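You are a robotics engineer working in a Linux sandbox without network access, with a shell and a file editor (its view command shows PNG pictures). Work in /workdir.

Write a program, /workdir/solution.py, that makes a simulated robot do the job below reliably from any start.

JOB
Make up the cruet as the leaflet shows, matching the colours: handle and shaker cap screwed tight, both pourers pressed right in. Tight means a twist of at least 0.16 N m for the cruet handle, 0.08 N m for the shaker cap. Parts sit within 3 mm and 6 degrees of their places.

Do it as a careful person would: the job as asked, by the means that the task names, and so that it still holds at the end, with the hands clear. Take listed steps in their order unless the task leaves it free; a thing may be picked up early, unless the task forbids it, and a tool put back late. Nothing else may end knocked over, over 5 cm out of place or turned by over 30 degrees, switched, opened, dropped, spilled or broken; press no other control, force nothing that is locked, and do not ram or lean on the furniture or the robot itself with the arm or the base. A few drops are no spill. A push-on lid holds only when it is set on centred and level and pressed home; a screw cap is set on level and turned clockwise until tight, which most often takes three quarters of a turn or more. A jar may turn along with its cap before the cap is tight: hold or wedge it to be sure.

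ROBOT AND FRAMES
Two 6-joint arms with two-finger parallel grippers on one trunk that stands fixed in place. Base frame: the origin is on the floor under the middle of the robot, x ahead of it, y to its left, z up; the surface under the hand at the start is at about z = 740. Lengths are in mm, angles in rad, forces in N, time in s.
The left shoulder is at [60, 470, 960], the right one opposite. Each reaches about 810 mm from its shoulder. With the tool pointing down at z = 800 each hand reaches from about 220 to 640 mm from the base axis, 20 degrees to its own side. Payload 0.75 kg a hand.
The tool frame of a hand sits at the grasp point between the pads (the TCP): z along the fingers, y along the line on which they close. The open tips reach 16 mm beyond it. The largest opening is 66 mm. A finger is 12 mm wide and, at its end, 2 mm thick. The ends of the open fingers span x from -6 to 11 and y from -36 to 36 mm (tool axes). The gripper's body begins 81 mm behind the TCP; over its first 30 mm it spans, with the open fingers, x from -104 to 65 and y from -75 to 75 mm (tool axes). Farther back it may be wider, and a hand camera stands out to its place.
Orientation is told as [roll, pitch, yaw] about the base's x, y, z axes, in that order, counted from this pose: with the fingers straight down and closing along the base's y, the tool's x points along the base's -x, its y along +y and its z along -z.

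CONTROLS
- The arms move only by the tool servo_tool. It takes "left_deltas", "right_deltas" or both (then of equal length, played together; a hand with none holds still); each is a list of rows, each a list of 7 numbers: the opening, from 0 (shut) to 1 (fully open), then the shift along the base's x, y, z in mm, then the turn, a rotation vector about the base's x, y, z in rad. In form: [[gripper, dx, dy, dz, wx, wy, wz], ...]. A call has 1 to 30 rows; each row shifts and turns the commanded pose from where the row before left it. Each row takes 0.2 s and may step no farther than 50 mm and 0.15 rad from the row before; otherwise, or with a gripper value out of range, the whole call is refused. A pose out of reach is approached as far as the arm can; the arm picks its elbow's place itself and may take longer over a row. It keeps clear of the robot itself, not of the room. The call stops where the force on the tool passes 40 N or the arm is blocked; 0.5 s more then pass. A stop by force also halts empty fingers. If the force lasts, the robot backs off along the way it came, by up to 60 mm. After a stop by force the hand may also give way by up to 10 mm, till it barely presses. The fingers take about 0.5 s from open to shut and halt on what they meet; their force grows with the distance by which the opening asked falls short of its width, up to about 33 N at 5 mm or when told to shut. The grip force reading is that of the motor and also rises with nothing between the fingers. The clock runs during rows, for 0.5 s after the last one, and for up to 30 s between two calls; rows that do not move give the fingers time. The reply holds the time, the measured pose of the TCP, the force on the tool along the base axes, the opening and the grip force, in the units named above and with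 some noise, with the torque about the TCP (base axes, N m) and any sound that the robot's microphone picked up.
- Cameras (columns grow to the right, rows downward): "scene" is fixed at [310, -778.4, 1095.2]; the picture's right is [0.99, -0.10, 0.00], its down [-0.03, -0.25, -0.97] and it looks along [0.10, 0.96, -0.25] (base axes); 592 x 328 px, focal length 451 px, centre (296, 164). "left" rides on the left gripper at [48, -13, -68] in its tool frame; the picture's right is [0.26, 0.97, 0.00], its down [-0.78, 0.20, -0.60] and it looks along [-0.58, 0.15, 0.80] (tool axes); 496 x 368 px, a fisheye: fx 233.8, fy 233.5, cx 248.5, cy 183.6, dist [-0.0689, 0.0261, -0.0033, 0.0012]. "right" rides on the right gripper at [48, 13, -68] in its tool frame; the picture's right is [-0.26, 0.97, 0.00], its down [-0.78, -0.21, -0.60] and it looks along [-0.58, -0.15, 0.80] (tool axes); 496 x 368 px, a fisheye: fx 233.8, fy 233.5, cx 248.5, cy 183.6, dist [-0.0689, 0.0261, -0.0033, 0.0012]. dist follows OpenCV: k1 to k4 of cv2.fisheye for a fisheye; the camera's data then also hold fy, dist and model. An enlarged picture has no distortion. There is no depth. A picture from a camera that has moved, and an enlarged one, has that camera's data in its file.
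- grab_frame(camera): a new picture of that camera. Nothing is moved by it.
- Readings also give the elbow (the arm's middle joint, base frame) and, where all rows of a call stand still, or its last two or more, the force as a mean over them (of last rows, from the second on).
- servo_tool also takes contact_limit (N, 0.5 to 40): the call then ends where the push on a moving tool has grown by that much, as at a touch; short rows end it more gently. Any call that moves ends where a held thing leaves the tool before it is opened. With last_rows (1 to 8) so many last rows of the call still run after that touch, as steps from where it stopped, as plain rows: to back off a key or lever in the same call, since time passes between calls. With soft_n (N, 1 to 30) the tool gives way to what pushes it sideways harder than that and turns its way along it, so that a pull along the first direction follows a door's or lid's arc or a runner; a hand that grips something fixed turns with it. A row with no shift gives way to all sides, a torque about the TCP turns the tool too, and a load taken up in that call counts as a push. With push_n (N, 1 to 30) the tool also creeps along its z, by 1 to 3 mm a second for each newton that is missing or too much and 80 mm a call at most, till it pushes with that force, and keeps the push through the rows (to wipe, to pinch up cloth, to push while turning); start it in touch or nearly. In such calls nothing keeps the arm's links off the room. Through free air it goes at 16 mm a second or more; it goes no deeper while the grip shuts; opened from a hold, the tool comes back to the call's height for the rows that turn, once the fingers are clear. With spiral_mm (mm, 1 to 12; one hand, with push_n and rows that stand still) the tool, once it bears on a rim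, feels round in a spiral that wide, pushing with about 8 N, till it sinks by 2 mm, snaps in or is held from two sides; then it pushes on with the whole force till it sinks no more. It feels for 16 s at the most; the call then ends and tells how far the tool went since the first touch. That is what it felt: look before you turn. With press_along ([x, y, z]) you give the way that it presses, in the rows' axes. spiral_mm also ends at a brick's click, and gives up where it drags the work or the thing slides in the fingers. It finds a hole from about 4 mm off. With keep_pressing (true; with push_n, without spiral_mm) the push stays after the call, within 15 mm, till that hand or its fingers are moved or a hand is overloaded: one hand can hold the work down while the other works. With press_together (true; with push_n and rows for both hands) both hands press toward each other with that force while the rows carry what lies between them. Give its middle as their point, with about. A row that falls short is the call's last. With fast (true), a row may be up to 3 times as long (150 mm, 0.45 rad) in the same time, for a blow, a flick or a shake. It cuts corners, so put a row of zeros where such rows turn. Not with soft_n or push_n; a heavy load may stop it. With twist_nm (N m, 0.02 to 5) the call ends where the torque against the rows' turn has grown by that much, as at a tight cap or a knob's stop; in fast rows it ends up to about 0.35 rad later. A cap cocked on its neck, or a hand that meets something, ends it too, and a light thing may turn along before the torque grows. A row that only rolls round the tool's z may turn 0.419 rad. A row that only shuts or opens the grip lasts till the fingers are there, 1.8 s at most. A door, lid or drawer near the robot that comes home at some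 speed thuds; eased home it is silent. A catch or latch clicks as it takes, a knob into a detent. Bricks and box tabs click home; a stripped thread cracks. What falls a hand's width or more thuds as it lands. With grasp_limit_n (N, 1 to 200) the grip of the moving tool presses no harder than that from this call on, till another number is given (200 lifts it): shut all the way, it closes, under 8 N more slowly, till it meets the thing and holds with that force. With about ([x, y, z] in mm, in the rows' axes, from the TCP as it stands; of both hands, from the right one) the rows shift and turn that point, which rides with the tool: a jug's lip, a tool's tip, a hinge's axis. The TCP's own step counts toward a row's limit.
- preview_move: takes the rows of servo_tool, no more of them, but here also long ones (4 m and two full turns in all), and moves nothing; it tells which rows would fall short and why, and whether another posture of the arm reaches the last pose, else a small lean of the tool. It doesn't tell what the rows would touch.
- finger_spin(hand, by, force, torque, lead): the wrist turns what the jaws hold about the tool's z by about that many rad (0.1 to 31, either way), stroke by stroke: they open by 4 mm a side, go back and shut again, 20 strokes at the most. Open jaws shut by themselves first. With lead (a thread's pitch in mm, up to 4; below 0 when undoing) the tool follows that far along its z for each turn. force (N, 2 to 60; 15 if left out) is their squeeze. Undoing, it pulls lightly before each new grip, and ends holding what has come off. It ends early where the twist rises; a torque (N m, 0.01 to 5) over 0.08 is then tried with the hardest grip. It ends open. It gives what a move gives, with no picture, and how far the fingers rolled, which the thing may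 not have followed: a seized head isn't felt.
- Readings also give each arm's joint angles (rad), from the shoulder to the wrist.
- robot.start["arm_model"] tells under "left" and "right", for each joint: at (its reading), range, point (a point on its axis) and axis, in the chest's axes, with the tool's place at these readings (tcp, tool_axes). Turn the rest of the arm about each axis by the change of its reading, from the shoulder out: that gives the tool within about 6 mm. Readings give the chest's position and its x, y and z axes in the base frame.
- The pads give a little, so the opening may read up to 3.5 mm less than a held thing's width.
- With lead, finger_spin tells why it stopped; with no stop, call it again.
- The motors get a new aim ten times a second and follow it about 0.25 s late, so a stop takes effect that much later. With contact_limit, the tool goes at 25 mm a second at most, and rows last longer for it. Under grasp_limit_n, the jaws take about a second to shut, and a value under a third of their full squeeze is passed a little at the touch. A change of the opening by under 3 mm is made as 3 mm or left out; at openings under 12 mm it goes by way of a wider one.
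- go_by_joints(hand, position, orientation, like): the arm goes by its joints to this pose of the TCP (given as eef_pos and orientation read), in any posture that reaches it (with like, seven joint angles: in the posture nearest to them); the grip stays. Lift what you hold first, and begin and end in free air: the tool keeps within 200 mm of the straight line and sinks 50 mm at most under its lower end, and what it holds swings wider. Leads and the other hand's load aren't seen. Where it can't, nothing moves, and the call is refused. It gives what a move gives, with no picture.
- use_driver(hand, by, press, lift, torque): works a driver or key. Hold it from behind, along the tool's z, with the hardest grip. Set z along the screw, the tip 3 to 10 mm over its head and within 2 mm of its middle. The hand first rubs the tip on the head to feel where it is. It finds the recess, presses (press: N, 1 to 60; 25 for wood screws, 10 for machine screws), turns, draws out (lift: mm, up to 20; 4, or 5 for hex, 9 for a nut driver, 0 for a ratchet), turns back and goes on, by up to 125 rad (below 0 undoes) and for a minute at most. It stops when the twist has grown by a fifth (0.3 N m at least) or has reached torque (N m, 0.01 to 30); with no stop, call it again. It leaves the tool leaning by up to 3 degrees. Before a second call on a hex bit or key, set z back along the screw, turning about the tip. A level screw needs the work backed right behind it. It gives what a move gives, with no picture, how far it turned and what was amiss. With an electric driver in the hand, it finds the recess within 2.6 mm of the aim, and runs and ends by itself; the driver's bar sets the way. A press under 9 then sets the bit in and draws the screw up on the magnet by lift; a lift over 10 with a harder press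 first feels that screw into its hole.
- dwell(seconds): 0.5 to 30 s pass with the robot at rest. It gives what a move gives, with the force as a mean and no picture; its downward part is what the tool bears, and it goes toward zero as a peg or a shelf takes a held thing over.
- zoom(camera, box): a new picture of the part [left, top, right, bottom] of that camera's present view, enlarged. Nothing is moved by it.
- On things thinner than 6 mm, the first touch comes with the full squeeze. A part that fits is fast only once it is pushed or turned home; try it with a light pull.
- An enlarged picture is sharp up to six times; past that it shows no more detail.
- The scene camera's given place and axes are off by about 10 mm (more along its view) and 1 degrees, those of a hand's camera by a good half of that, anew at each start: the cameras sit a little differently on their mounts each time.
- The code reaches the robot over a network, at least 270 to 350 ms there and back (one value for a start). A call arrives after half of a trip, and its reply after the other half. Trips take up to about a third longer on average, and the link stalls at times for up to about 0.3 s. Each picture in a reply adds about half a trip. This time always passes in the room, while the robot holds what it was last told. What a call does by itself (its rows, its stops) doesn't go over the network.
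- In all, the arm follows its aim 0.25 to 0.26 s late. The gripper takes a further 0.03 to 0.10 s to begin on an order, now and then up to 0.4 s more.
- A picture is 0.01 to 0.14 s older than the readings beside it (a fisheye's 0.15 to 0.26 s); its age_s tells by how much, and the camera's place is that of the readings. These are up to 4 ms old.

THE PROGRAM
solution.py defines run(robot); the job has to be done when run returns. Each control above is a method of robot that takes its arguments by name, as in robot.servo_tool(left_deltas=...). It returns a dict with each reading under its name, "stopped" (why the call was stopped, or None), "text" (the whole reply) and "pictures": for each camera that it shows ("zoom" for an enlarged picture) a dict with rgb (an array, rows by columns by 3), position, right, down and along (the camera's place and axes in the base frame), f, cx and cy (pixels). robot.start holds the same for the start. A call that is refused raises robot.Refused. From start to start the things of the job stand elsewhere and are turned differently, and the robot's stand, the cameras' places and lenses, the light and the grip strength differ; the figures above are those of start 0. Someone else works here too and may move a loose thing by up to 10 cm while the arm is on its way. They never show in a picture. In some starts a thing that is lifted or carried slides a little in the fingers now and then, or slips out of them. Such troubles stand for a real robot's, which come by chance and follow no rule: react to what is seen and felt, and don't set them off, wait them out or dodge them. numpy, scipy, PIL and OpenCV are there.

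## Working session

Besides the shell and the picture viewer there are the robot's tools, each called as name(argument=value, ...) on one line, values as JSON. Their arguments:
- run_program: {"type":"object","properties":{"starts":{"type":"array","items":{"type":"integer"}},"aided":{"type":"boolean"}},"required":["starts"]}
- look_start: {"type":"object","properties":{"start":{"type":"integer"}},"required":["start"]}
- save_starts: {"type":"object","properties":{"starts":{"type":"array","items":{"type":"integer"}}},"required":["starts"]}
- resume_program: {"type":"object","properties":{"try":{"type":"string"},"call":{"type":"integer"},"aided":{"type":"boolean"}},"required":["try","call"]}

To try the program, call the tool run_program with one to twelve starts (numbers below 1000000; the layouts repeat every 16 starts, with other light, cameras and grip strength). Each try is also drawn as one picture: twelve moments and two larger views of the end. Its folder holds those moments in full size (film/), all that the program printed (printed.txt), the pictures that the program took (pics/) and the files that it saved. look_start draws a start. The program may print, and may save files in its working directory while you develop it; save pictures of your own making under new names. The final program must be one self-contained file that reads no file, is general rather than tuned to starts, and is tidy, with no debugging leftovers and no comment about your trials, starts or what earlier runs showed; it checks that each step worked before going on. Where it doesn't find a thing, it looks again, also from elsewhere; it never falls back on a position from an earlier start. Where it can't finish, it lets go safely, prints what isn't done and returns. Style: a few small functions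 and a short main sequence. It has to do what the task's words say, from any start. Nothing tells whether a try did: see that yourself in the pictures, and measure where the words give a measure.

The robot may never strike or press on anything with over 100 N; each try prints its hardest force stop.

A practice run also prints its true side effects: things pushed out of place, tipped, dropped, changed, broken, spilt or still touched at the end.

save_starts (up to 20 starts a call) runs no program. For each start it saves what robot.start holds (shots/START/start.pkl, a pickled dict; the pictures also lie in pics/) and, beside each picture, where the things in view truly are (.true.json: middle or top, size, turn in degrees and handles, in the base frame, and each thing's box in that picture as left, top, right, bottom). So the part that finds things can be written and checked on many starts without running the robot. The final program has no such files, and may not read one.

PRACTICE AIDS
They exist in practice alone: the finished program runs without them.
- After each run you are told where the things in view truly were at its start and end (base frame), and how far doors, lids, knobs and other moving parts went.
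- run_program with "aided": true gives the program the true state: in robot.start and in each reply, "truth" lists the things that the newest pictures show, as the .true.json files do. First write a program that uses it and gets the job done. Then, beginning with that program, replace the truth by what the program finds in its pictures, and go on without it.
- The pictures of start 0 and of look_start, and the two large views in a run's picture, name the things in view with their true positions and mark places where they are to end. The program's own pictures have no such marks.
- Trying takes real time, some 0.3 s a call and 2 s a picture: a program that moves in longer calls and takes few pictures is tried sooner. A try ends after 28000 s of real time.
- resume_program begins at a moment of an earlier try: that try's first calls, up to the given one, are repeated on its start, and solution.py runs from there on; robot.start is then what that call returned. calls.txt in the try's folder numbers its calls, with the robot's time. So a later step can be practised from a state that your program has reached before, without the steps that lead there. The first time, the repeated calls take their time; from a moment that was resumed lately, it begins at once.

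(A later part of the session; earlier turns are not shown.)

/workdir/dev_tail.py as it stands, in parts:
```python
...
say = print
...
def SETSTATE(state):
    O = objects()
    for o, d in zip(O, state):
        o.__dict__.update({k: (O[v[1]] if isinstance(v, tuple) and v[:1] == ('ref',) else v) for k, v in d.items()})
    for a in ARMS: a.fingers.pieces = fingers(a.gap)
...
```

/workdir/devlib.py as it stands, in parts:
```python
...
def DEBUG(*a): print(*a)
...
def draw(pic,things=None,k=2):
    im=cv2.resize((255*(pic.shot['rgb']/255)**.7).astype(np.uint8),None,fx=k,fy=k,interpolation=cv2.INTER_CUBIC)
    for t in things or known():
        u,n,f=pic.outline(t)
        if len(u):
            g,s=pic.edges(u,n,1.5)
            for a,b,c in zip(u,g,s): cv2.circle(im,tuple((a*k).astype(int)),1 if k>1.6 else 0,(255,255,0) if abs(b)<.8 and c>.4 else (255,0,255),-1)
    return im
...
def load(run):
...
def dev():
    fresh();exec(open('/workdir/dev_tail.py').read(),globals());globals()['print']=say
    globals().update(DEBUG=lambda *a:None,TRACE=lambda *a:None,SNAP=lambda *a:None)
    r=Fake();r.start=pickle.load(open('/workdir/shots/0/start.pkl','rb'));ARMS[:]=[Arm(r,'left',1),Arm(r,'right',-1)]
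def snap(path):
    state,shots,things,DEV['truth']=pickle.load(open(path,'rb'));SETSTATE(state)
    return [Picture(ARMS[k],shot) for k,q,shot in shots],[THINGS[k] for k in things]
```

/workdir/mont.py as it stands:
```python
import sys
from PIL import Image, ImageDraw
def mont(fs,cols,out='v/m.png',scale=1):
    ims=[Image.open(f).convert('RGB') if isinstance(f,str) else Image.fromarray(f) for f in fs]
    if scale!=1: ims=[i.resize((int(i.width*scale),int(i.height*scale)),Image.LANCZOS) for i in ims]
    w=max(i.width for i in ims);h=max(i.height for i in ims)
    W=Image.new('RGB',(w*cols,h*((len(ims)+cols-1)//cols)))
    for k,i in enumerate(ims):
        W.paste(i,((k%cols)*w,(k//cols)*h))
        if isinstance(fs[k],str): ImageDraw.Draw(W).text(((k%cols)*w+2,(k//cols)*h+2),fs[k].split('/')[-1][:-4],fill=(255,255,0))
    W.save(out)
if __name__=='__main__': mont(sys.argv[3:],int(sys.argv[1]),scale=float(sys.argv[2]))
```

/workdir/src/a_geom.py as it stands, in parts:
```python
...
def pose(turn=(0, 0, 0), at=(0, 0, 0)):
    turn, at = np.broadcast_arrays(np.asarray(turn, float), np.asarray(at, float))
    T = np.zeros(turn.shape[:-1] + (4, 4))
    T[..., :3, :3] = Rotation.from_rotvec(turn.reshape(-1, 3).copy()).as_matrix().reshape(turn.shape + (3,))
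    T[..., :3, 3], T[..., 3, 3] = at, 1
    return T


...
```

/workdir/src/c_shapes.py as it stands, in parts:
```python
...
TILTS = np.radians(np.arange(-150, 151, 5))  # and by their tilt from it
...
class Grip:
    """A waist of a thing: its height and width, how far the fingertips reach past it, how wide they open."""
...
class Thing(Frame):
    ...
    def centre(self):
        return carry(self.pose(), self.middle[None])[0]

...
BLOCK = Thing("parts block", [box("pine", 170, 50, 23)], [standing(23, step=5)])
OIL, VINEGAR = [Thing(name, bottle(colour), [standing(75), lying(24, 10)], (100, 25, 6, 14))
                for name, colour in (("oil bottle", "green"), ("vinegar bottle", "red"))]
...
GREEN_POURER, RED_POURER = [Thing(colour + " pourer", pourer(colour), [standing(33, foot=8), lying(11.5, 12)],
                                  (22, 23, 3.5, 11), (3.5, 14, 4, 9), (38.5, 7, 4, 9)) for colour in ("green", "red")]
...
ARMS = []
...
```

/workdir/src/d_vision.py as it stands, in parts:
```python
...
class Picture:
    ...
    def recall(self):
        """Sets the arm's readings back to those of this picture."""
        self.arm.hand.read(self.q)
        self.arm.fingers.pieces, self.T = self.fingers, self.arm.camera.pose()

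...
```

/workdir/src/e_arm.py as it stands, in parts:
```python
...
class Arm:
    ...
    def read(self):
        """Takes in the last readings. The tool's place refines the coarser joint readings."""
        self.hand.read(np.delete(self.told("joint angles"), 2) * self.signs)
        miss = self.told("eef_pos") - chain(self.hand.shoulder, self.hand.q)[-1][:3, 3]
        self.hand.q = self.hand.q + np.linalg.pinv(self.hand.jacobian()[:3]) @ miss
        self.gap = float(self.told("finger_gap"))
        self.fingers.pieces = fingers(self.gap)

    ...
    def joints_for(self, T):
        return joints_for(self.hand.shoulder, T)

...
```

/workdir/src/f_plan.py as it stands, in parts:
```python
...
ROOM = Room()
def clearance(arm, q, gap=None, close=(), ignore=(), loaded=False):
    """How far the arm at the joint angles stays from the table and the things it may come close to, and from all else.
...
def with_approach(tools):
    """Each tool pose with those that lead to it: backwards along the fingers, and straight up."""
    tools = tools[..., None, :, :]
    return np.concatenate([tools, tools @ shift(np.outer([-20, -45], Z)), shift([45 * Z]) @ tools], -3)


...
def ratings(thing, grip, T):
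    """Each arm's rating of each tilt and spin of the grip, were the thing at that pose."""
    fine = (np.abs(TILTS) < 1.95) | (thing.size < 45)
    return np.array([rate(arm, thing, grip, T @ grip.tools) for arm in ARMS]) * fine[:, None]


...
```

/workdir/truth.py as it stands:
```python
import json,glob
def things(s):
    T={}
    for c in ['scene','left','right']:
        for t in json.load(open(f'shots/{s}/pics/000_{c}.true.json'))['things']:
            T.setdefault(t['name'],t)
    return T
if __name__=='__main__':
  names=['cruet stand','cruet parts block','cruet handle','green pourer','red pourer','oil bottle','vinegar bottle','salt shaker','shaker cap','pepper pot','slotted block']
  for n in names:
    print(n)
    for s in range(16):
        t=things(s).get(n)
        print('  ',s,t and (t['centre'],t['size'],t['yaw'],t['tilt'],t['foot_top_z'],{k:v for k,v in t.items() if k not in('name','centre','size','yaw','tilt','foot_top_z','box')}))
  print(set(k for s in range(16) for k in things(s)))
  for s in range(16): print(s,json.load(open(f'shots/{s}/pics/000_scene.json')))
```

run_program(starts=[80,81,82,83,84,85,86,87,89,90,93,94], aided=true)

```text
start 80: the program ran to its end; ended at 1976 s after 1071 calls; force stops 0; side effects: none; picture: runs/039_start80/film.png
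truly, at the start (base frame, mm): cruet stand middle [460.0, 23.0, 756.0], turned -89.0 degrees; oil bottle middle [465.0, 197.0, 793.0], turned 21.0 degrees; vinegar bottle middle [369.0, -204.0, 793.0], turned -140.0 degrees; salt shaker middle [398.0, 200.0, 767.0], turned -84.0 degrees; pepper pot middle [473.0, -201.0, 769.0], turned -108.0 degrees; cruet handle middle [593.0, 25.0, 826.0], turned 90.0 degrees; green pourer middle [607.0, 204.0, 751.0], turned 176.0 degrees; red pourer middle [607.0, -108.0, 751.0], turned 88.0 degrees; shaker cap middle [340.0, 141.0, 747.0], turned 75.0 degrees; cruet parts block middle [593.0, 25.0, 751.0], turned -90.0 degrees; burner bar middle [583.0, -258.0, 775.0], turned -90.0 degrees; burner bar middle [583.0, -292.0, 775.0], turned -90.0 degrees; burner bar middle [583.0, -326.0, 775.0], turned -90.0 degrees; slotted block middle [583.0, -292.0, 751.0], turned -90.0 degrees
truly, at the end (base frame, mm): cruet stand middle [444.0, 40.0, 756.0], turned -88.0 degrees; oil bottle middle [441.0, 97.0, 807.0], turned -65.0 degrees; vinegar bottle middle [445.0, -19.0, 807.0], turned -66.0 degrees; salt shaker middle [394.0, 38.0, 781.0], turned 157.0 degrees; pepper pot middle [493.0, 42.0, 783.0], turned -97.0 degrees; cruet handle middle [444.0, 40.0, 839.0], turned 42.0 degrees; green pourer middle [441.0, 97.0, 876.0], turned 80.0 degrees; red pourer middle [445.0, -19.0, 876.0], turned -171.0 degrees; shaker cap middle [394.0, 38.0, 808.0], turned -76.0 degrees; burner bar middle [583.0, -326.0, 775.0], turned -90.0 degrees; burner bar middle [583.0, -292.0, 775.0], turned -90.0 degrees; burner bar middle [583.0, -258.0, 775.0], turned -90.0 degrees
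left: [] calls 1071
real 2828 cpu 213

start 81: the program ran to its end; ended at 1852 s after 993 calls; force stops 0; side effects: none; picture: runs/039_start81/film.png
truly, at the start (base frame, mm): cruet stand middle [351.0, 85.0, 756.0], turned -97.0 degrees; oil bottle middle [481.0, 235.0, 793.0], turned 90.0 degrees; vinegar bottle middle [412.0, -127.0, 793.0], turned -18.0 degrees; salt shaker middle [402.0, 271.0, 767.0], turned -80.0 degrees; pepper pot middle [539.0, -120.0, 769.0], turned 74.0 degrees; cruet handle middle [543.0, 75.0, 826.0], turned 90.0 degrees; green pourer middle [565.0, 216.0, 751.0], turned -118.0 degrees; red pourer middle [485.0, 77.0, 751.0], turned 164.0 degrees; shaker cap middle [276.0, 248.0, 747.0], turned 85.0 degrees; burner bar middle [533.0, -208.0, 775.0], turned -90.0 degrees; burner bar middle [533.0, -242.0, 775.0], turned -90.0 degrees; burner bar middle [533.0, -276.0, 775.0], turned -90.0 degrees; slotted block middle [533.0, -242.0, 751.0], turned -90.0 degrees; cruet parts block middle [543.0, 75.0, 751.0], turned -90.0 degrees; thumb nut middle [648.0, -225.0, 747.0], turned 90.0 degrees; cruet leaflet middle [725.0, 83.0, 873.0], turned -86.0 degrees
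truly, at the end (base frame, mm): cruet stand middle [344.0, 89.0, 756.0], turned -97.0 degrees; oil bottle middle [350.0, 146.0, 807.0], turned -7.0 degrees; vinegar bottle middle [337.0, 33.0, 807.0], turned 50.0 degrees; salt shaker middle [295.0, 95.0, 781.0], turned 135.0 degrees; pepper pot middle [395.0, 83.0, 783.0], turned -163.0 degrees; cruet handle middle [344.0, 89.0, 839.0], turned -7.0 degrees; green pourer middle [350.0, 146.0, 876.0], turned 68.0 degrees; red pourer middle [337.0, 33.0, 876.0], turned -172.0 degrees; shaker cap middle [295.0, 95.0, 808.0], turned 99.0 degrees; burner bar middle [533.0, -276.0, 775.0], turned -90.0 degrees; burner bar middle [533.0, -242.0, 775.0], turned -90.0 degrees; burner frame middle [555.0, -450.0, 794.0], turned -90.0 degrees; burner bar middle [533.0, -208.0, 775.0], turned -90.0 degrees; slotted block middle [533.0, -242.0, 751.0], turned -90.0 degrees
left: [] calls 993
real 2560 cpu 160

start 82: the program ran to its end; ended at 1776 s after 968 calls; force stops 0; side effects: none; picture: runs/039_start82/film.png
truly, at the start (base frame, mm): cruet stand middle [373.0, 19.0, 756.0], turned -99.0 degrees; oil bottle middle [460.0, 195.0, 793.0], turned 83.0 degrees; vinegar bottle middle [307.0, -189.0, 793.0], turned 62.0 degrees; salt shaker middle [372.0, 241.0, 767.0], turned -154.0 degrees; pepper pot middle [382.0, -170.0, 769.0], turned 7.0 degrees; cruet handle middle [558.0, 65.0, 826.0], turned 74.0 degrees; green pourer middle [579.0, 179.0, 751.0], turned -9.0 degrees; red pourer middle [498.0, -165.0, 751.0], turned -101.0 degrees; shaker cap middle [250.0, 173.0, 747.0], turned 80.0 degrees; burner bar middle [533.0, -258.0, 775.0], turned -90.0 degrees; burner bar middle [533.0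, -292.0, 775.0], turned -90.0 degrees; burner bar middle [533.0, -326.0, 775.0], turned -90.0 degrees; slotted block middle [533.0, -292.0, 751.0], turned -90.0 degrees; cruet parts block middle [558.0, 65.0, 751.0], turned -106.0 degrees; thumb nut middle [648.0, -275.0, 747.0], turned 90.0 degrees; thumb nut middle [648.0, -335.0, 747.0], turned 90.0 degrees
truly, at the end (base frame, mm): cruet stand middle [371.0, 27.0, 756.0], turned -102.0 degrees; oil bottle middle [383.0, 85.0, 807.0], turned -11.0 degrees; vinegar bottle middle [360.0, -31.0, 807.0], turned 146.0 degrees; salt shaker middle [323.0, 37.0, 781.0], turned 152.0 degrees; cruet handle middle [371.0, 27.0, 839.0], turned -8.0 degrees; green pourer middle [383.0, 85.0, 876.0], turned 55.0 degrees; red pourer middle [360.0, -31.0, 876.0], turned -167.0 degrees; shaker cap middle [323.0, 37.0, 808.0], turned -160.0 degrees; burner bar middle [533.0, -326.0, 775.0], turned -90.0 degrees; burner bar middle [533.0, -292.0, 775.0], turned -90.0 degrees; burner bar middle [533.0, -258.0, 775.0], turned -90.0 degrees; slotted block middle [533.0, -292.0, 751.0], turned -90.0 degrees; burner frame middle [555.0, -500.0, 794.0], turned -90.0 degrees
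left: [] calls 968
real 2429 cpu 136

start 83: the program ran to its end; ended at 2169 s after 1133 calls; force stops 0; side effects: none; picture: runs/039_start83/film.png
truly, at the start (base frame, mm): cruet stand middle [353.0, 10.0, 756.0], turned -84.0 degrees; oil bottle middle [408.0, 198.0, 793.0], turned 103.0 degrees; vinegar bottle middle [501.0, -148.0, 793.0], turned 77.0 degrees; salt shaker middle [329.0, 230.0, 767.0], turned 165.0 degrees; pepper pot middle [482.0, -66.0, 769.0], turned 33.0 degrees; cruet handle middle [522.0, 74.0, 826.0], turned 103.0 degrees; green pourer middle [525.0, 176.0, 751.0], turned 95.0 degrees; red pourer middle [554.0, -79.0, 751.0], turned 84.0 degrees; shaker cap middle [261.0, 159.0, 747.0], turned -176.0 degrees; cruet parts block middle [522.0, 74.0, 751.0], turned -77.0 degrees; burner bar middle [533.0, -258.0, 775.0], turned -90.0 degrees; cruet leaflet middle [720.0, 18.0, 873.0], turned -85.0 degrees; burner bar middle [533.0, -292.0, 775.0], turned -90.0 degrees
truly, at the end (base frame, mm): cruet stand middle [350.0, 19.0, 756.0], turned -79.0 degrees; oil bottle middle [338.0, 77.0, 807.0], turned 28.0 degrees; vinegar bottle middle [361.0, -38.0, 807.0], turned 174.0 degrees; salt shaker middle [301.0, 10.0, 781.0], turned 47.0 degrees; cruet handle middle [350.0, 19.0, 839.0], turned 68.0 degrees; green pourer middle [338.0, 77.0, 876.0], turned -54.0 degrees; shaker cap middle [301.0, 10.0, 808.0], turned -126.0 degrees; burner bar middle [533.0, -326.0, 775.0], turned -90.0 degrees; burner bar middle [533.0, -292.0, 775.0], turned -90.0 degrees; burner bar middle [533.0, -258.0, 775.0], turned -90.0 degrees; slotted block middle [533.0, -292.0, 751.0], turned -90.0 degrees; burner frame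 middle [555.0, -500.0, 794.0], turned -90.0 degrees
! 402 missed the green pourer
left: [] calls 1133
real 2999 cpu 240

start 84: the program ran to its end; ended at 2170 s after 1109 calls; force stops 0; side effects: none; picture: runs/039_start84/film.png
truly, at the start (base frame, mm): cruet stand middle [440.0, 23.0, 756.0], turned -87.0 degrees; oil bottle middle [488.0, 221.0, 793.0], turned -74.0 degrees; vinegar bottle middle [481.0, -196.0, 793.0], turned -173.0 degrees; salt shaker middle [314.0, 85.0, 767.0], turned -75.0 degrees; pepper pot middle [395.0, -189.0, 769.0], turned -67.0 degrees; cruet handle middle [542.0, 76.0, 753.0], turned -87.0 degrees; green pourer middle [613.0, 145.0, 751.0], turned -145.0 degrees; red pourer middle [622.0, -95.0, 751.0], turned -82.0 degrees; shaker cap middle [333.0, 186.0, 747.0], turned 107.0 degrees; burner bar middle [583.0, -258.0, 775.0], turned -90.0 degrees; burner bar middle [583.0, -292.0, 775.0], turned -90.0 degrees; burner bar middle [583.0, -326.0, 775.0], turned -90.0 degrees; slotted block middle [583.0, -292.0, 751.0], turned -90.0 degrees
truly, at the end (base frame, mm): cruet stand middle [424.0, 36.0, 756.0], turned -86.0 degrees; oil bottle middle [420.0, 94.0, 807.0], turned -151.0 degrees; vinegar bottle middle [428.0, -22.0, 807.0], turned 93.0 degrees; salt shaker middle [374.0, 32.0, 781.0], turned 148.0 degrees; pepper pot middle [475.0, 39.0, 783.0], turned 29.0 degrees; cruet handle middle [424.0, 36.0, 839.0], turned -176.0 degrees; green pourer middle [420.0, 94.0, 876.0], turned 87.0 degrees; red pourer middle [427.0, -22.0, 876.0], turned -115.0 degrees; shaker cap middle [374.0, 32.0, 808.0], turned 21.0 degrees; burner bar middle [583.0, -326.0, 775.0], turned -90.0 degrees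; burner bar middle [583.0, -292.0, 775.0], turned -90.0 degrees; burner bar middle [583.0, -258.0, 775.0], turned -90.0 degrees; slotted block middle [583.0, -292.0, 751.0], turned -90.0 degrees
! 578 the red pourer isn't where it was
left: [] calls 1109
real 3076 cpu 236

start 85: the program ran to its end; ended at 1867 s after 969 calls; force stops 0; side effects: none; picture: runs/039_start85/film.png
truly, at the start (base frame, mm): cruet stand middle [398.0, 75.0, 756.0], turned -90.0 degrees; oil bottle middle [553.0, 236.0, 793.0], turned -75.0 degrees; vinegar bottle middle [259.0, -110.0, 793.0], turned 12.0 degrees; salt shaker middle [444.0, 262.0, 767.0], turned -128.0 degrees; pepper pot middle [398.0, -200.0, 769.0], turned -91.0 degrees; cruet handle middle [561.0, 85.0, 826.0], turned 87.0 degrees; green pourer middle [564.0, 144.0, 779.0], turned -93.0 degrees; red pourer middle [499.0, -102.0, 751.0], turned -110.0 degrees; shaker cap middle [339.0, 243.0, 747.0], turned 79.0 degrees; cruet parts block middle [561.0, 85.0, 751.0], turned -93.0 degrees; cruet leaflet middle [729.0, 75.0, 873.0], turned -96.0 degrees; burner bar middle [533.0, -208.0, 775.0], turned -90.0 degrees; burner bar middle [533.0, -242.0, 775.0], turned -90.0 degrees; burner bar middle [533.0, -276.0, 775.0], turned -90.0 degrees; slotted block middle [533.0, -242.0, 751.0], turned -90.0 degrees
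truly, at the end (base frame, mm): cruet stand middle [389.0, 83.0, 756.0], turned -88.0 degrees; oil bottle middle [387.0, 142.0, 807.0], turned -152.0 degrees; vinegar bottle middle [391.0, 27.0, 807.0], turned -86.0 degrees; salt shaker middle [340.0, 82.0, 781.0], turned -139.0 degrees; pepper pot middle [440.0, 86.0, 783.0], turned 34.0 degrees; cruet handle middle [389.0, 83.0, 839.0], turned 18.0 degrees; green pourer middle [387.0, 142.0, 876.0], turned -156.0 degrees; red pourer middle [391.0, 27.0, 876.0], turned -91.0 degrees; shaker cap middle [340.0, 82.0, 808.0], turned 15.0 degrees; burner bar middle [533.0, -276.0, 775.0], turned -90.0 degrees; burner bar middle [533.0, -242.0, 775.0], turned -90.0 degrees; burner frame middle [555.0, -450.0, 794.0], turned -90.0 degrees; burner bar middle [533.0, -208.0, 775.0], turned -90.0 degrees; slotted block middle [533.0, -242.0, 751.0], turned -90.0 degrees
! 223 the pepper pot isn't where it was
left: [] calls 969
real 2666 cpu 173

start 86: the program ran to its end; ended at 2042 s after 904 calls; force stops 0; side effects: none; picture: runs/039_start86/film.png
truly, at the start (base frame, mm): cruet stand middle [448.0, 75.0, 756.0], turned -90.0 degrees; oil bottle middle [490.0, 249.0, 793.0], turned -106.0 degrees; vinegar bottle middle [497.0, -157.0, 793.0], turned -104.0 degrees; salt shaker middle [396.0, 248.0, 767.0], turned 116.0 degrees; pepper pot middle [294.0, -75.0, 769.0], turned -142.0 degrees; cruet handle middle [593.0, 75.0, 826.0], turned 90.0 degrees; green pourer middle [615.0, 206.0, 751.0], turned -133.0 degrees; red pourer middle [559.0, 0.0, 751.0], turned 21.0 degrees; shaker cap middle [285.0, 97.0, 747.0], turned 95.0 degrees; cruet parts block middle [593.0, 75.0, 751.0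], turned -90.0 degrees; burner bar middle [583.0, -208.0, 775.0], turned -90.0 degrees; burner bar middle [583.0, -242.0, 775.0], turned -90.0 degrees
truly, at the end (base frame, mm): cruet stand middle [446.0, 74.0, 756.0], turned -92.0 degrees; oil bottle middle [448.0, 132.0, 807.0], turned 163.0 degrees; vinegar bottle middle [445.0, 17.0, 807.0], turned -47.0 degrees; salt shaker middle [396.0, 248.0, 767.0], turned 116.0 degrees; pepper pot middle [496.0, 71.0, 783.0], turned -132.0 degrees; cruet handle middle [446.0, 74.0, 839.0], turned 5.0 degrees; green pourer middle [447.0, 132.0, 876.0], turned 34.0 degrees; red pourer middle [557.0, 0.0, 751.0], turned 21.0 degrees; shaker cap middle [285.0, 97.0, 747.0], turned 95.0 degrees; burner bar middle [583.0, -276.0, 775.0], turned -90.0 degrees; burner bar middle [583.0, -242.0, 775.0], turned -90.0 degrees; burner frame middle [605.0, -450.0, 794.0], turned -90.0 degrees
! 514 no hand can bring the red pourer to its place
! 544 no hand can bring the red pourer to its place
! 574 no hand can bring the red pourer to its place
! 604 no hand can bring the red pourer to its place
! 634 no hand can bring the red pourer to its place
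! 664 no hand can bring the red pourer to its place
! 694 no hand can bring the red pourer to its place
! 724 no hand can bring the red pourer to its place
! 754 no hand can bring the red pourer to its place
! 784 no hand can bring the red pourer to its place
! 814 no hand can bring the red pourer to its place
! 844 no hand can bring the red pourer to its place
! 874 no hand can bring the red pourer to its place
! 904 no hand can bring the red pourer to its place
left: ['red pourer', 'salt shaker', 'shaker cap'] calls 904
real 2695 cpu 337

start 87: the program ran to its end; ended at 2687 s after 1434 calls; force stops 0; side effects: none; picture: runs/039_start87/film.png
truly, at the start (base frame, mm): cruet stand middle [384.0, 32.0, 756.0], turned -89.0 degrees; oil bottle middle [411.0, 209.0, 793.0], turned 51.0 degrees; vinegar bottle middle [463.0, -123.0, 793.0], turned -129.0 degrees; salt shaker middle [334.0, 227.0, 767.0], turned 91.0 degrees; pepper pot middle [299.0, -170.0, 769.0], turned 139.0 degrees; cruet handle middle [544.0, 75.0, 826.0], turned 92.0 degrees; green pourer middle [502.0, 131.0, 751.0], turned 148.0 degrees; red pourer middle [560.0, -154.0, 751.0], turned 82.0 degrees; shaker cap middle [263.0, 190.0, 747.0], turned 91.0 degrees; cruet parts block middle [544.0, 75.0, 751.0], turned -88.0 degrees; burner bar middle [533.0, -258.0, 775.0], turned -90.0 degrees; cruet leaflet middle [746.0, -11.0, 873.0], turned -96.0 degrees; burner bar middle [533.0, -292.0, 775.0], turned -90.0 degrees; burner bar middle [533.0, -326.0, 775.0], turned -90.0 degrees; slotted block middle [533.0, -292.0, 751.0], turned -90.0 degrees
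truly, at the end (base frame, mm): cruet stand middle [373.0, 35.0, 756.0], turned -92.0 degrees; oil bottle middle [375.0, 93.0, 807.0], turned -40.0 degrees; vinegar bottle middle [372.0, -24.0, 807.0], turned -45.0 degrees; salt shaker middle [323.0, 36.0, 781.0], turned -3.0 degrees; pepper pot middle [422.0, 33.0, 783.0], turned 158.0 degrees; cruet handle middle [373.0, 35.0, 839.0], turned 20.0 degrees; green pourer middle [375.0, 93.0, 876.0], turned 3.0 degrees; red pourer middle [372.0, -24.0, 876.0], turned -99.0 degrees; shaker cap middle [323.0, 36.0, 808.0], turned 164.0 degrees; burner bar middle [533.0, -326.0, 775.0], turned -90.0 degrees; burner bar middle [533.0, -292.0, 775.0], turned -90.0 degrees; burner bar middle [533.0, -258.0, 775.0], turned -90.0 degrees; slotted block middle [533.0, -292.0, 751.0], turned -90.0 degrees; burner frame middle [555.0, -500.0, 794.0], turned -90.0 degrees
! 756 the red pourer doesn't go down
! 878 the red pourer doesn't go down
left: [] calls 1434
real 4136 cpu 261

start 89: the program ran to its end; ended at 1863 s after 986 calls; force stops 0; side effects: none; picture: runs/039_start89/film.png
truly, at the start (base frame, mm): cruet stand middle [384.0, -18.0, 756.0], turned -91.0 degrees; oil bottle middle [527.0, 146.0, 793.0], turned -176.0 degrees; vinegar bottle middle [423.0, -179.0, 793.0], turned 30.0 degrees; salt shaker middle [415.0, 164.0, 767.0], turned -164.0 degrees; pepper pot middle [347.0, -271.0, 769.0], turned 121.0 degrees; cruet handle middle [554.0, -15.0, 826.0], turned 87.0 degrees; green pourer middle [496.0, 49.0, 751.0], turned -21.0 degrees; red pourer middle [509.0, -207.0, 751.0], turned 141.0 degrees; shaker cap middle [245.0, 193.0, 747.0], turned 10.0 degrees; burner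 bar middle [533.0, -308.0, 775.0], turned -90.0 degrees; burner bar middle [533.0, -342.0, 775.0], turned -90.0 degrees; burner bar middle [533.0, -376.0, 775.0], turned -90.0 degrees; slotted block middle [533.0, -342.0, 751.0], turned -90.0 degrees; cruet parts block middle [554.0, -15.0, 751.0], turned -93.0 degrees; thumb nut middle [648.0, -325.0, 747.0], turned 90.0 degrees; thumb nut middle [648.0, -385.0, 747.0], turned 90.0 degrees
truly, at the end (base frame, mm): cruet stand middle [373.0, -29.0, 756.0], turned -88.0 degrees; oil bottle middle [369.0, 29.0, 807.0], turned 100.0 degrees; vinegar bottle middle [375.0, -88.0, 807.0], turned 121.0 degrees; salt shaker middle [323.0, -32.0, 781.0], turned -105.0 degrees; pepper pot middle [423.0, -28.0, 783.0], turned 173.0 degrees; cruet handle middle [373.0, -29.0, 839.0], turned 60.0 degrees; green pourer middle [370.0, 29.0, 877.0], turned 78.0 degrees; red pourer middle [375.0, -88.0, 876.0], turned -78.0 degrees; shaker cap middle [323.0, -32.0, 808.0], turned 94.0 degrees; burner bar middle [533.0, -376.0, 775.0], turned -90.0 degrees; burner bar middle [533.0, -342.0, 775.0], turned -90.0 degrees; burner bar middle [533.0, -308.0, 775.0], turned -90.0 degrees; slotted block middle [533.0, -342.0, 751.0], turned -90.0 degrees; burner frame middle [555.0, -550.0, 794.0], turned -90.0 degrees
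left: [] calls 986
real 2497 cpu 137

start 90: the program ran to its end; ended at 2052 s after 1079 calls; force stops 0; side effects: none; picture: runs/039_start90/film.png
truly, at the start (base frame, mm): cruet stand middle [448.0, 25.0, 756.0], turned -90.0 degrees; oil bottle middle [318.0, 91.0, 793.0], turned -147.0 degrees; vinegar bottle middle [485.0, -128.0, 793.0], turned 38.0 degrees; salt shaker middle [456.0, 214.0, 767.0], turned 79.0 degrees; pepper pot middle [394.0, -151.0, 769.0], turned -10.0 degrees; cruet handle middle [597.0, 119.0, 826.0], turned 100.0 degrees; green pourer middle [586.0, 178.0, 779.0], turned -80.0 degrees; red pourer middle [585.0, -133.0, 751.0], turned 5.0 degrees; shaker cap middle [358.0, 221.0, 747.0], turned 57.0 degrees; cruet parts block middle [597.0, 119.0, 751.0], turned -80.0 degrees; burner bar middle [583.0, -258.0, 775.0], turned -90.0 degrees; burner bar middle [583.0, -292.0, 775.0], turned -90.0 degrees; burner bar middle [583.0, -326.0, 775.0], turned -90.0 degrees; slotted block middle [583.0, -292.0, 751.0], turned -90.0 degrees
truly, at the end (base frame, mm): cruet stand middle [434.0, 42.0, 756.0], turned -84.0 degrees; oil bottle middle [427.0, 100.0, 807.0], turned 125.0 degrees; vinegar bottle middle [439.0, -15.0, 807.0], turned 114.0 degrees; salt shaker middle [384.0, 36.0, 781.0], turned 10.0 degrees; pepper pot middle [484.0, 46.0, 783.0], turned -71.0 degrees; cruet handle middle [434.0, 42.0, 839.0], turned 66.0 degrees; green pourer middle [427.0, 100.0, 876.0], turned -134.0 degrees; red pourer middle [439.0, -15.0, 876.0], turned -163.0 degrees; shaker cap middle [384.0, 36.0, 808.0], turned -50.0 degrees; burner bar middle [583.0, -326.0, 775.0], turned -90.0 degrees; burner bar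 middle [583.0, -292.0, 775.0], turned -90.0 degrees; burner bar middle [583.0, -258.0, 775.0], turned -90.0 degrees; slotted block middle [583.0, -292.0, 751.0], turned -90.0 degrees
! 568 the red pourer isn't where it was
left: [] calls 1079
real 2806 cpu 230

start 93: the program ran to its end; ended at 1963 s after 1010 calls; force stops 0; side effects: none; picture: runs/039_start93/film.png
truly, at the start (base frame, mm): cruet stand middle [366.0, 126.0, 756.0], turned -91.0 degrees; oil bottle middle [466.0, 307.0, 793.0], turned -8.0 degrees; vinegar bottle middle [527.0, -76.0, 793.0], turned 149.0 degrees; salt shaker middle [338.0, 269.0, 767.0], turned 41.0 degrees; pepper pot middle [415.0, -62.0, 769.0], turned -10.0 degrees; cruet handle middle [526.0, 115.0, 826.0], turned 88.0 degrees; green pourer middle [570.0, 269.0, 751.0], turned 31.0 degrees; red pourer middle [524.0, 55.0, 779.0], turned -92.0 degrees; shaker cap middle [245.0, 254.0, 747.0], turned 109.0 degrees; cruet parts block middle [526.0, 115.0, 751.0], turned -92.0 degrees; burner bar middle [533.0, -158.0, 775.0], turned -90.0 degrees; burner bar middle [533.0, -192.0, 775.0], turned -90.0 degrees; burner bar middle [533.0, -226.0, 775.0], turned -90.0 degrees; slotted block middle [533.0, -192.0, 751.0], turned -90.0 degrees
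truly, at the end (base frame, mm): cruet stand middle [360.0, 129.0, 756.0], turned -94.0 degrees; oil bottle middle [363.0, 187.0, 807.0], turned -100.0 degrees; vinegar bottle middle [358.0, 71.0, 807.0], turned -144.0 degrees; salt shaker middle [310.0, 133.0, 781.0], turned -148.0 degrees; pepper pot middle [410.0, 127.0, 783.0], turned -81.0 degrees; cruet handle middle [360.0, 129.0, 839.0], turned -1.0 degrees; green pourer middle [363.0, 187.0, 876.0], turned 43.0 degrees; red pourer middle [358.0, 71.0, 876.0], turned 22.0 degrees; shaker cap middle [310.0, 133.0, 808.0], turned 101.0 degrees; burner frame middle [555.0, -400.0, 794.0], turned -90.0 degrees; burner bar middle [533.0, -226.0, 775.0], turned -90.0 degrees; burner bar middle [533.0, -192.0, 775.0], turned -90.0 degrees; burner bar middle [533.0, -574.0, 775.0], turned -90.0 degrees; burner bar middle [533.0, -158.0, 775.0], turned -90.0 degrees
! 236 the pepper pot isn't where it was
left: [] calls 1010
real 2638 cpu 143

start 94: the program ran to its end; ended at 1798 s after 983 calls; force stops 0; side effects: none; picture: runs/039_start94/film.png
truly, at the start (base frame, mm): cruet stand middle [386.0, 113.0, 756.0], turned -93.0 degrees; oil bottle middle [579.0, 308.0, 793.0], turned -3.0 degrees; vinegar bottle middle [351.0, -137.0, 793.0], turned 83.0 degrees; salt shaker middle [409.0, 318.0, 767.0], turned 36.0 degrees; pepper pot middle [327.0, -28.0, 769.0], turned -145.0 degrees; cruet handle middle [603.0, 83.0, 752.0], turned 176.0 degrees; green pourer middle [535.0, 187.0, 779.0], turned -83.0 degrees; red pourer middle [557.0, -37.0, 751.0], turned -90.0 degrees; shaker cap middle [278.0, 264.0, 747.0], turned 75.0 degrees; cruet parts block middle [543.0, 128.0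, 751.0], turned -83.0 degrees; burner bar middle [533.0, -158.0, 775.0], turned -90.0 degrees; burner bar middle [533.0, -192.0, 775.0], turned -90.0 degrees; burner bar middle [533.0, -226.0, 775.0], turned -90.0 degrees; slotted block middle [533.0, -192.0, 751.0], turned -90.0 degrees
truly, at the end (base frame, mm): cruet stand middle [383.0, 113.0, 756.0], turned -93.0 degrees; oil bottle middle [385.0, 170.0, 807.0], turned -98.0 degrees; vinegar bottle middle [380.0, 54.0, 807.0], turned 150.0 degrees; salt shaker middle [334.0, 115.0, 781.0], turned -94.0 degrees; pepper pot middle [433.0, 109.0, 783.0], turned -153.0 degrees; cruet handle middle [383.0, 113.0, 839.0], turned 27.0 degrees; green pourer middle [385.0, 170.0, 876.0], turned -174.0 degrees; red pourer middle [380.0, 54.0, 876.0], turned -161.0 degrees; shaker cap middle [334.0, 115.0, 808.0], turned 101.0 degrees; burner frame middle [555.0, -400.0, 794.0], turned -90.0 degrees; burner bar middle [533.0, -226.0, 775.0], turned -90.0 degrees; burner bar middle [533.0, -192.0, 775.0], turned -90.0 degrees; burner bar middle [533.0, -574.0, 775.0], turned -90.0 degrees; burner bar middle [533.0, -158.0, 775.0], turned -90.0 degrees; slotted block middle [533.0, -192.0, 751.0], turned -90.0 degrees
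left: [] calls 983
real 2492 cpu 171
```

```bash
cd /workdir; grep -v "  route" runs/039_start86/log.txt | grep -n -A28 "MARK done green" | cut -c1-170; grep -v "  route" runs/037_start70/log.txt | grep -A75 "MARK done green" | grep -v -E "stock|still"| cut -c1-170
```

```text
227:MARK done green pourer call 512 t 978.6
228- fetch red pourer 0.0
229-Trouble: no hand can bring the red pourer to its place
230-MARK trouble call 514 t 987.5
231-  still stand 0.68
232-  still parts block 0.88
233-  still oil bottle 0.72
234-  still vinegar bottle 0.67
235-  still salt shaker 0.74
236-  still shaker cap 0.8
237-  still pepper pot 0.58
238-  still handle 0.69
239-  still green pourer 0.64
240-  still red pourer 0.59
241-  # stock parts b err [0.7 0.7 0.6] tilt 0.6 0 true 590 76 751 yaw -90
242-  # stock oil bot err [-1.3  0.3  1. ] tilt 0.3 0 true 448 132 807 yaw 163
243-  # stock vinegar err [-0.8 -0.6  0.7] tilt 0.3 0 true 445 17 807 yaw -47
244-  # stock salt sh err [-1.3  1.5 -0.1] tilt 0.5 0 true 396 248 767 yaw 116
245-  # stock shaker  err [-1.  -0.6  0.3] tilt 0.5 0 true 285 97 747 yaw 95
246-  # stock pepper  err [-0.   1.   0.1] tilt 0.4 0 true 496 71 783 yaw -132
247-  # stock handle err [-0.1 -0.1  0.3] tilt 0.4 0 true 446 74 839 yaw 5
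248-  # stock green p err [-0.7  0.1  0.7] tilt 0.1 0 true 447 132 876 yaw 34
249-  # stock red pou err [1.1 0.5 0.6] tilt 88.1 90 true 557 0 751 yaw 21
250-MARK stock call 544 t 1062.6
251- fetch red pourer 0.0
252-Trouble: no hand can bring the red pourer to its place
253-MARK trouble call 544 t 1062.6
254-  still stand 0.69
255-  still parts block 0.87
MARK done green pourer call 473 t 858.2
 fetch red pourer 0.0
 pick red pourer right 14 tilt 80.0
  look 479 redpou 0.71
  look 481 redpou 0.56 redpou*3 0.60 redpou*8 0.60
  # at red pou err [1.  0.5 0.3] tilt 88.8 90 true 557 0 751 yaw 21
  gap 16.3 33.2 [-11.5 -10.3   2.6]
Trouble: missed the red pourer
MARK trouble call 488 t 911.5
 fetch red pourer 0.0
 pick red pourer right 14 tilt 80.0
  look 527 redpou 0.60 redpou*3 0.61 redpou*8 0.61
  look 529 redpou 0.61 redpou*3 0.61 redpou*8 0.59
  # at red pou err [1.1 0.2 0.3] tilt 88.8 90 true 559 1 751 yaw 12
  gap 17.5 32.3 [-4.5 -4.9  1.9]
Trouble: missed the red pourer
MARK trouble call 536 t 1035.5
 fetch red pourer 0.0
 pick red pourer right 14 tilt 85.0
  look 575 redpou 0.66
  look 577 redpou 0.65
  # at red pou err [0.4 0.5 0.3] tilt 88.7 90 true 564 1 751 yaw 28
  gap 12.2 33.2 [4.9 5.1 0.6]
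  off centre -1.6
  look 587 redpou 0.65 redpou*3 0.68
  # lifted red pou err [ 1.2 -0.3  0.5] tilt 88.4 93 true 564 0 785 yaw 6
 set aside red pourer 3.33
  look 603 redpou 0.76
  # aside red pou err [ 2.6  0.8 -0.8] tilt 90.0 90 true 352 -178 752 yaw -151
 fetch red pourer 2.83
 pick red pourer right 23 tilt -35.0
  look 608 redpou 0.73
  look 610 redpou 0.79
  # at red pou err [ 2.1 -1.4 -0.8] tilt 89.8 90 true 352 -178 752 yaw -151
  gap 21.5 32.6 [-1.6 -2.1  3.8]
  off centre -0.2
```

View /workdir/runs/039_start86/film.png

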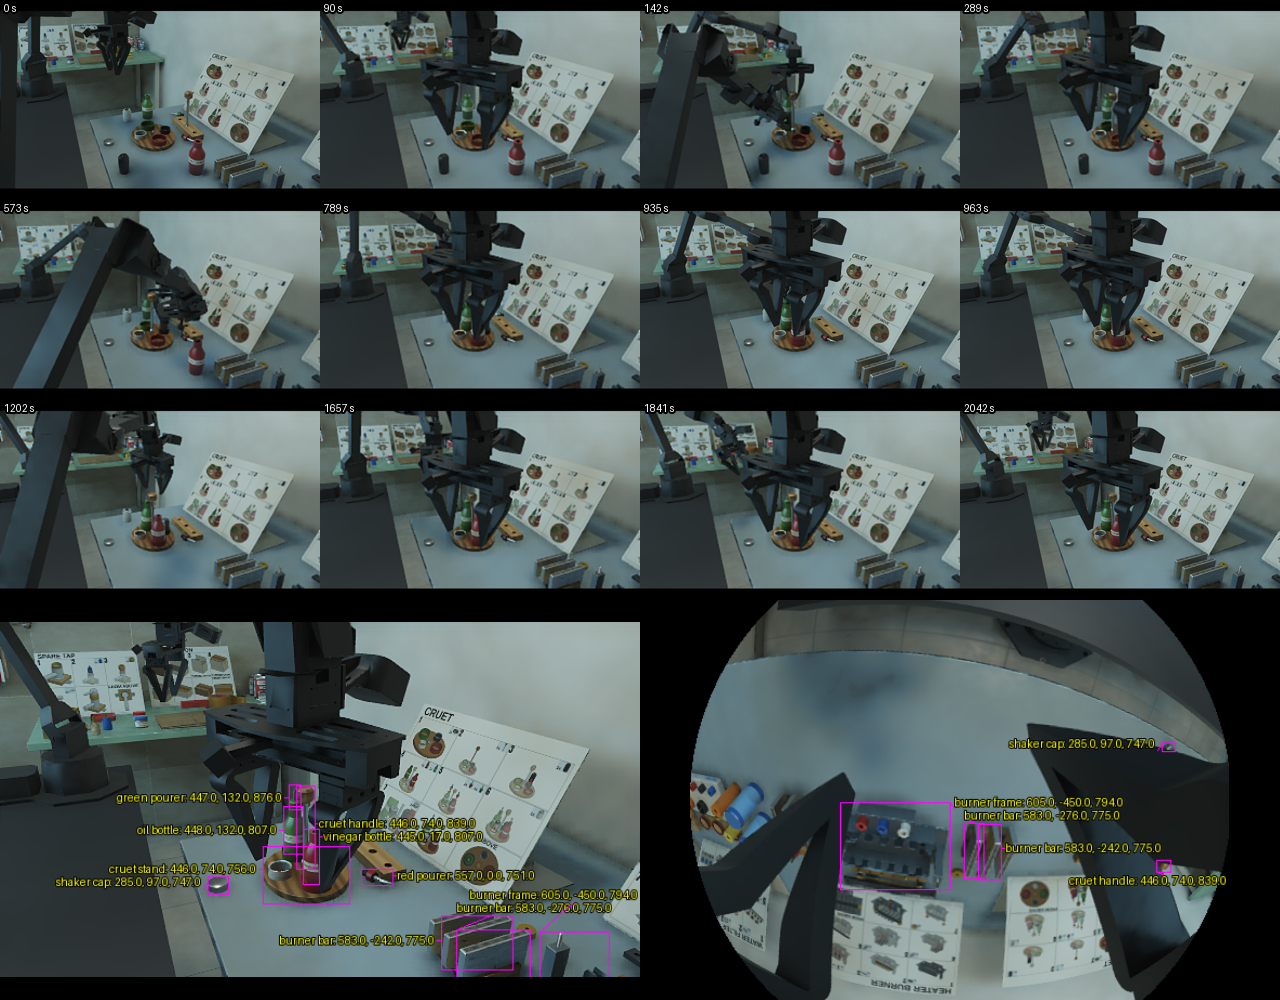

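```bash
cd /workdir; cat > t32.py <<'EOF'
exec(open('devlib.py').read())
dev();DEBUG=say
pics,_=snap('runs/039_start86/snap544.pkl')
SETSTATE(pickle.load(open('runs/039_start86/mark544.pkl','rb'))[0])
t=RED_POURER
say(t.pose().round(2),BLOCK.pose().round(2),ROOM.rear)
for g in [Grip(h,w,p,s) for h,w,p,s in [(22,23,3.5,11),(5,14,4,9),(3.5,14,4,9),(38.5,7,4,9),(42,7,4,9),(22,23,3.5,6),(3.5,14,4,6),(38.5,7,4,5)]]:
    r=ratings(t,g,t.pose());b=np.unravel_index(r.argmax(),r.shape)
    arm=ARMS[b[0]];q=arm.joints_for(with_approach(t.pose()@g.tools[b[1:]]))
    say(g.waist[2],g.opening,r.max().round(2),arm.name,np.degrees(TILTS[b[1]]).round(),b[2]*10,np.round(clearance(arm,q,gap=g.opening,close=[BLOCK,VINEGAR],ignore=[t]),1).tolist())
ims=[]
for p in sorted(pics,key=lambda p:norm(p.T[:3,3]-t.centre()))[:4]:
    p.recall();ims.append(draw(p,[t,BLOCK]))
mont(ims,2,scale=.7)
EOF
python3 t32.py
```

```text
[[  0.01   0.94   0.34 541.86]
 [ -0.03   0.34  -0.94  30.84]
 [ -1.     0.     0.03 749.32]
 [  0.     0.     0.     1.  ]] [[ -0.01  -1.    -0.01 585.25]
 [  1.    -0.01  -0.    77.93]
 [  0.    -0.01   1.   738.86]
 [  0.     0.     0.     1.  ]] 636.0162433858449
22.0 34 -0.0 right -100.0 40 [[-24.9, -24.4, -26.0, -14.1], [-12.9, 3.1, -1.1, 11.6]]
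5.0 23 -0.0 right 45.0 260 [[-53.4, -50.5, -46.9, -8.4], [11.3, 17.2, 25.7, 19.9]]
3.5 23 -0.0 left 145.0 270 [[-71.8, -72.3, -73.0, -26.8], [-47.5, -43.6, -38.2, -31.4]]
38.5 16 -0.0 right -95.0 30 [[-4.4, 2.7, 4.8, 14.5], [5.5, 9.1, 13.7, 15.8]]
42.0 16 -0.0 left -125.0 30 [[-23.4, -27.5, -18.9, -26.0], [-46.9, -49.2, -41.2, -33.2]]
22.0 29 -0.0 right -100.0 40 [[-24.9, -24.4, -27.6, -14.1], [-12.9, 3.9, -1.1, 11.6]]
3.5 20 0.22 right -75.0 30 [[0.5, 3.9, 6.1, 15.3], [5.5, 11.5, 17.1, 17.1]]
38.5 12 -0.0 right -95.0 30 [[-2.8, 2.7, 6.0, 14.5], [5.5, 9.1, 13.7, 15.8]]
```

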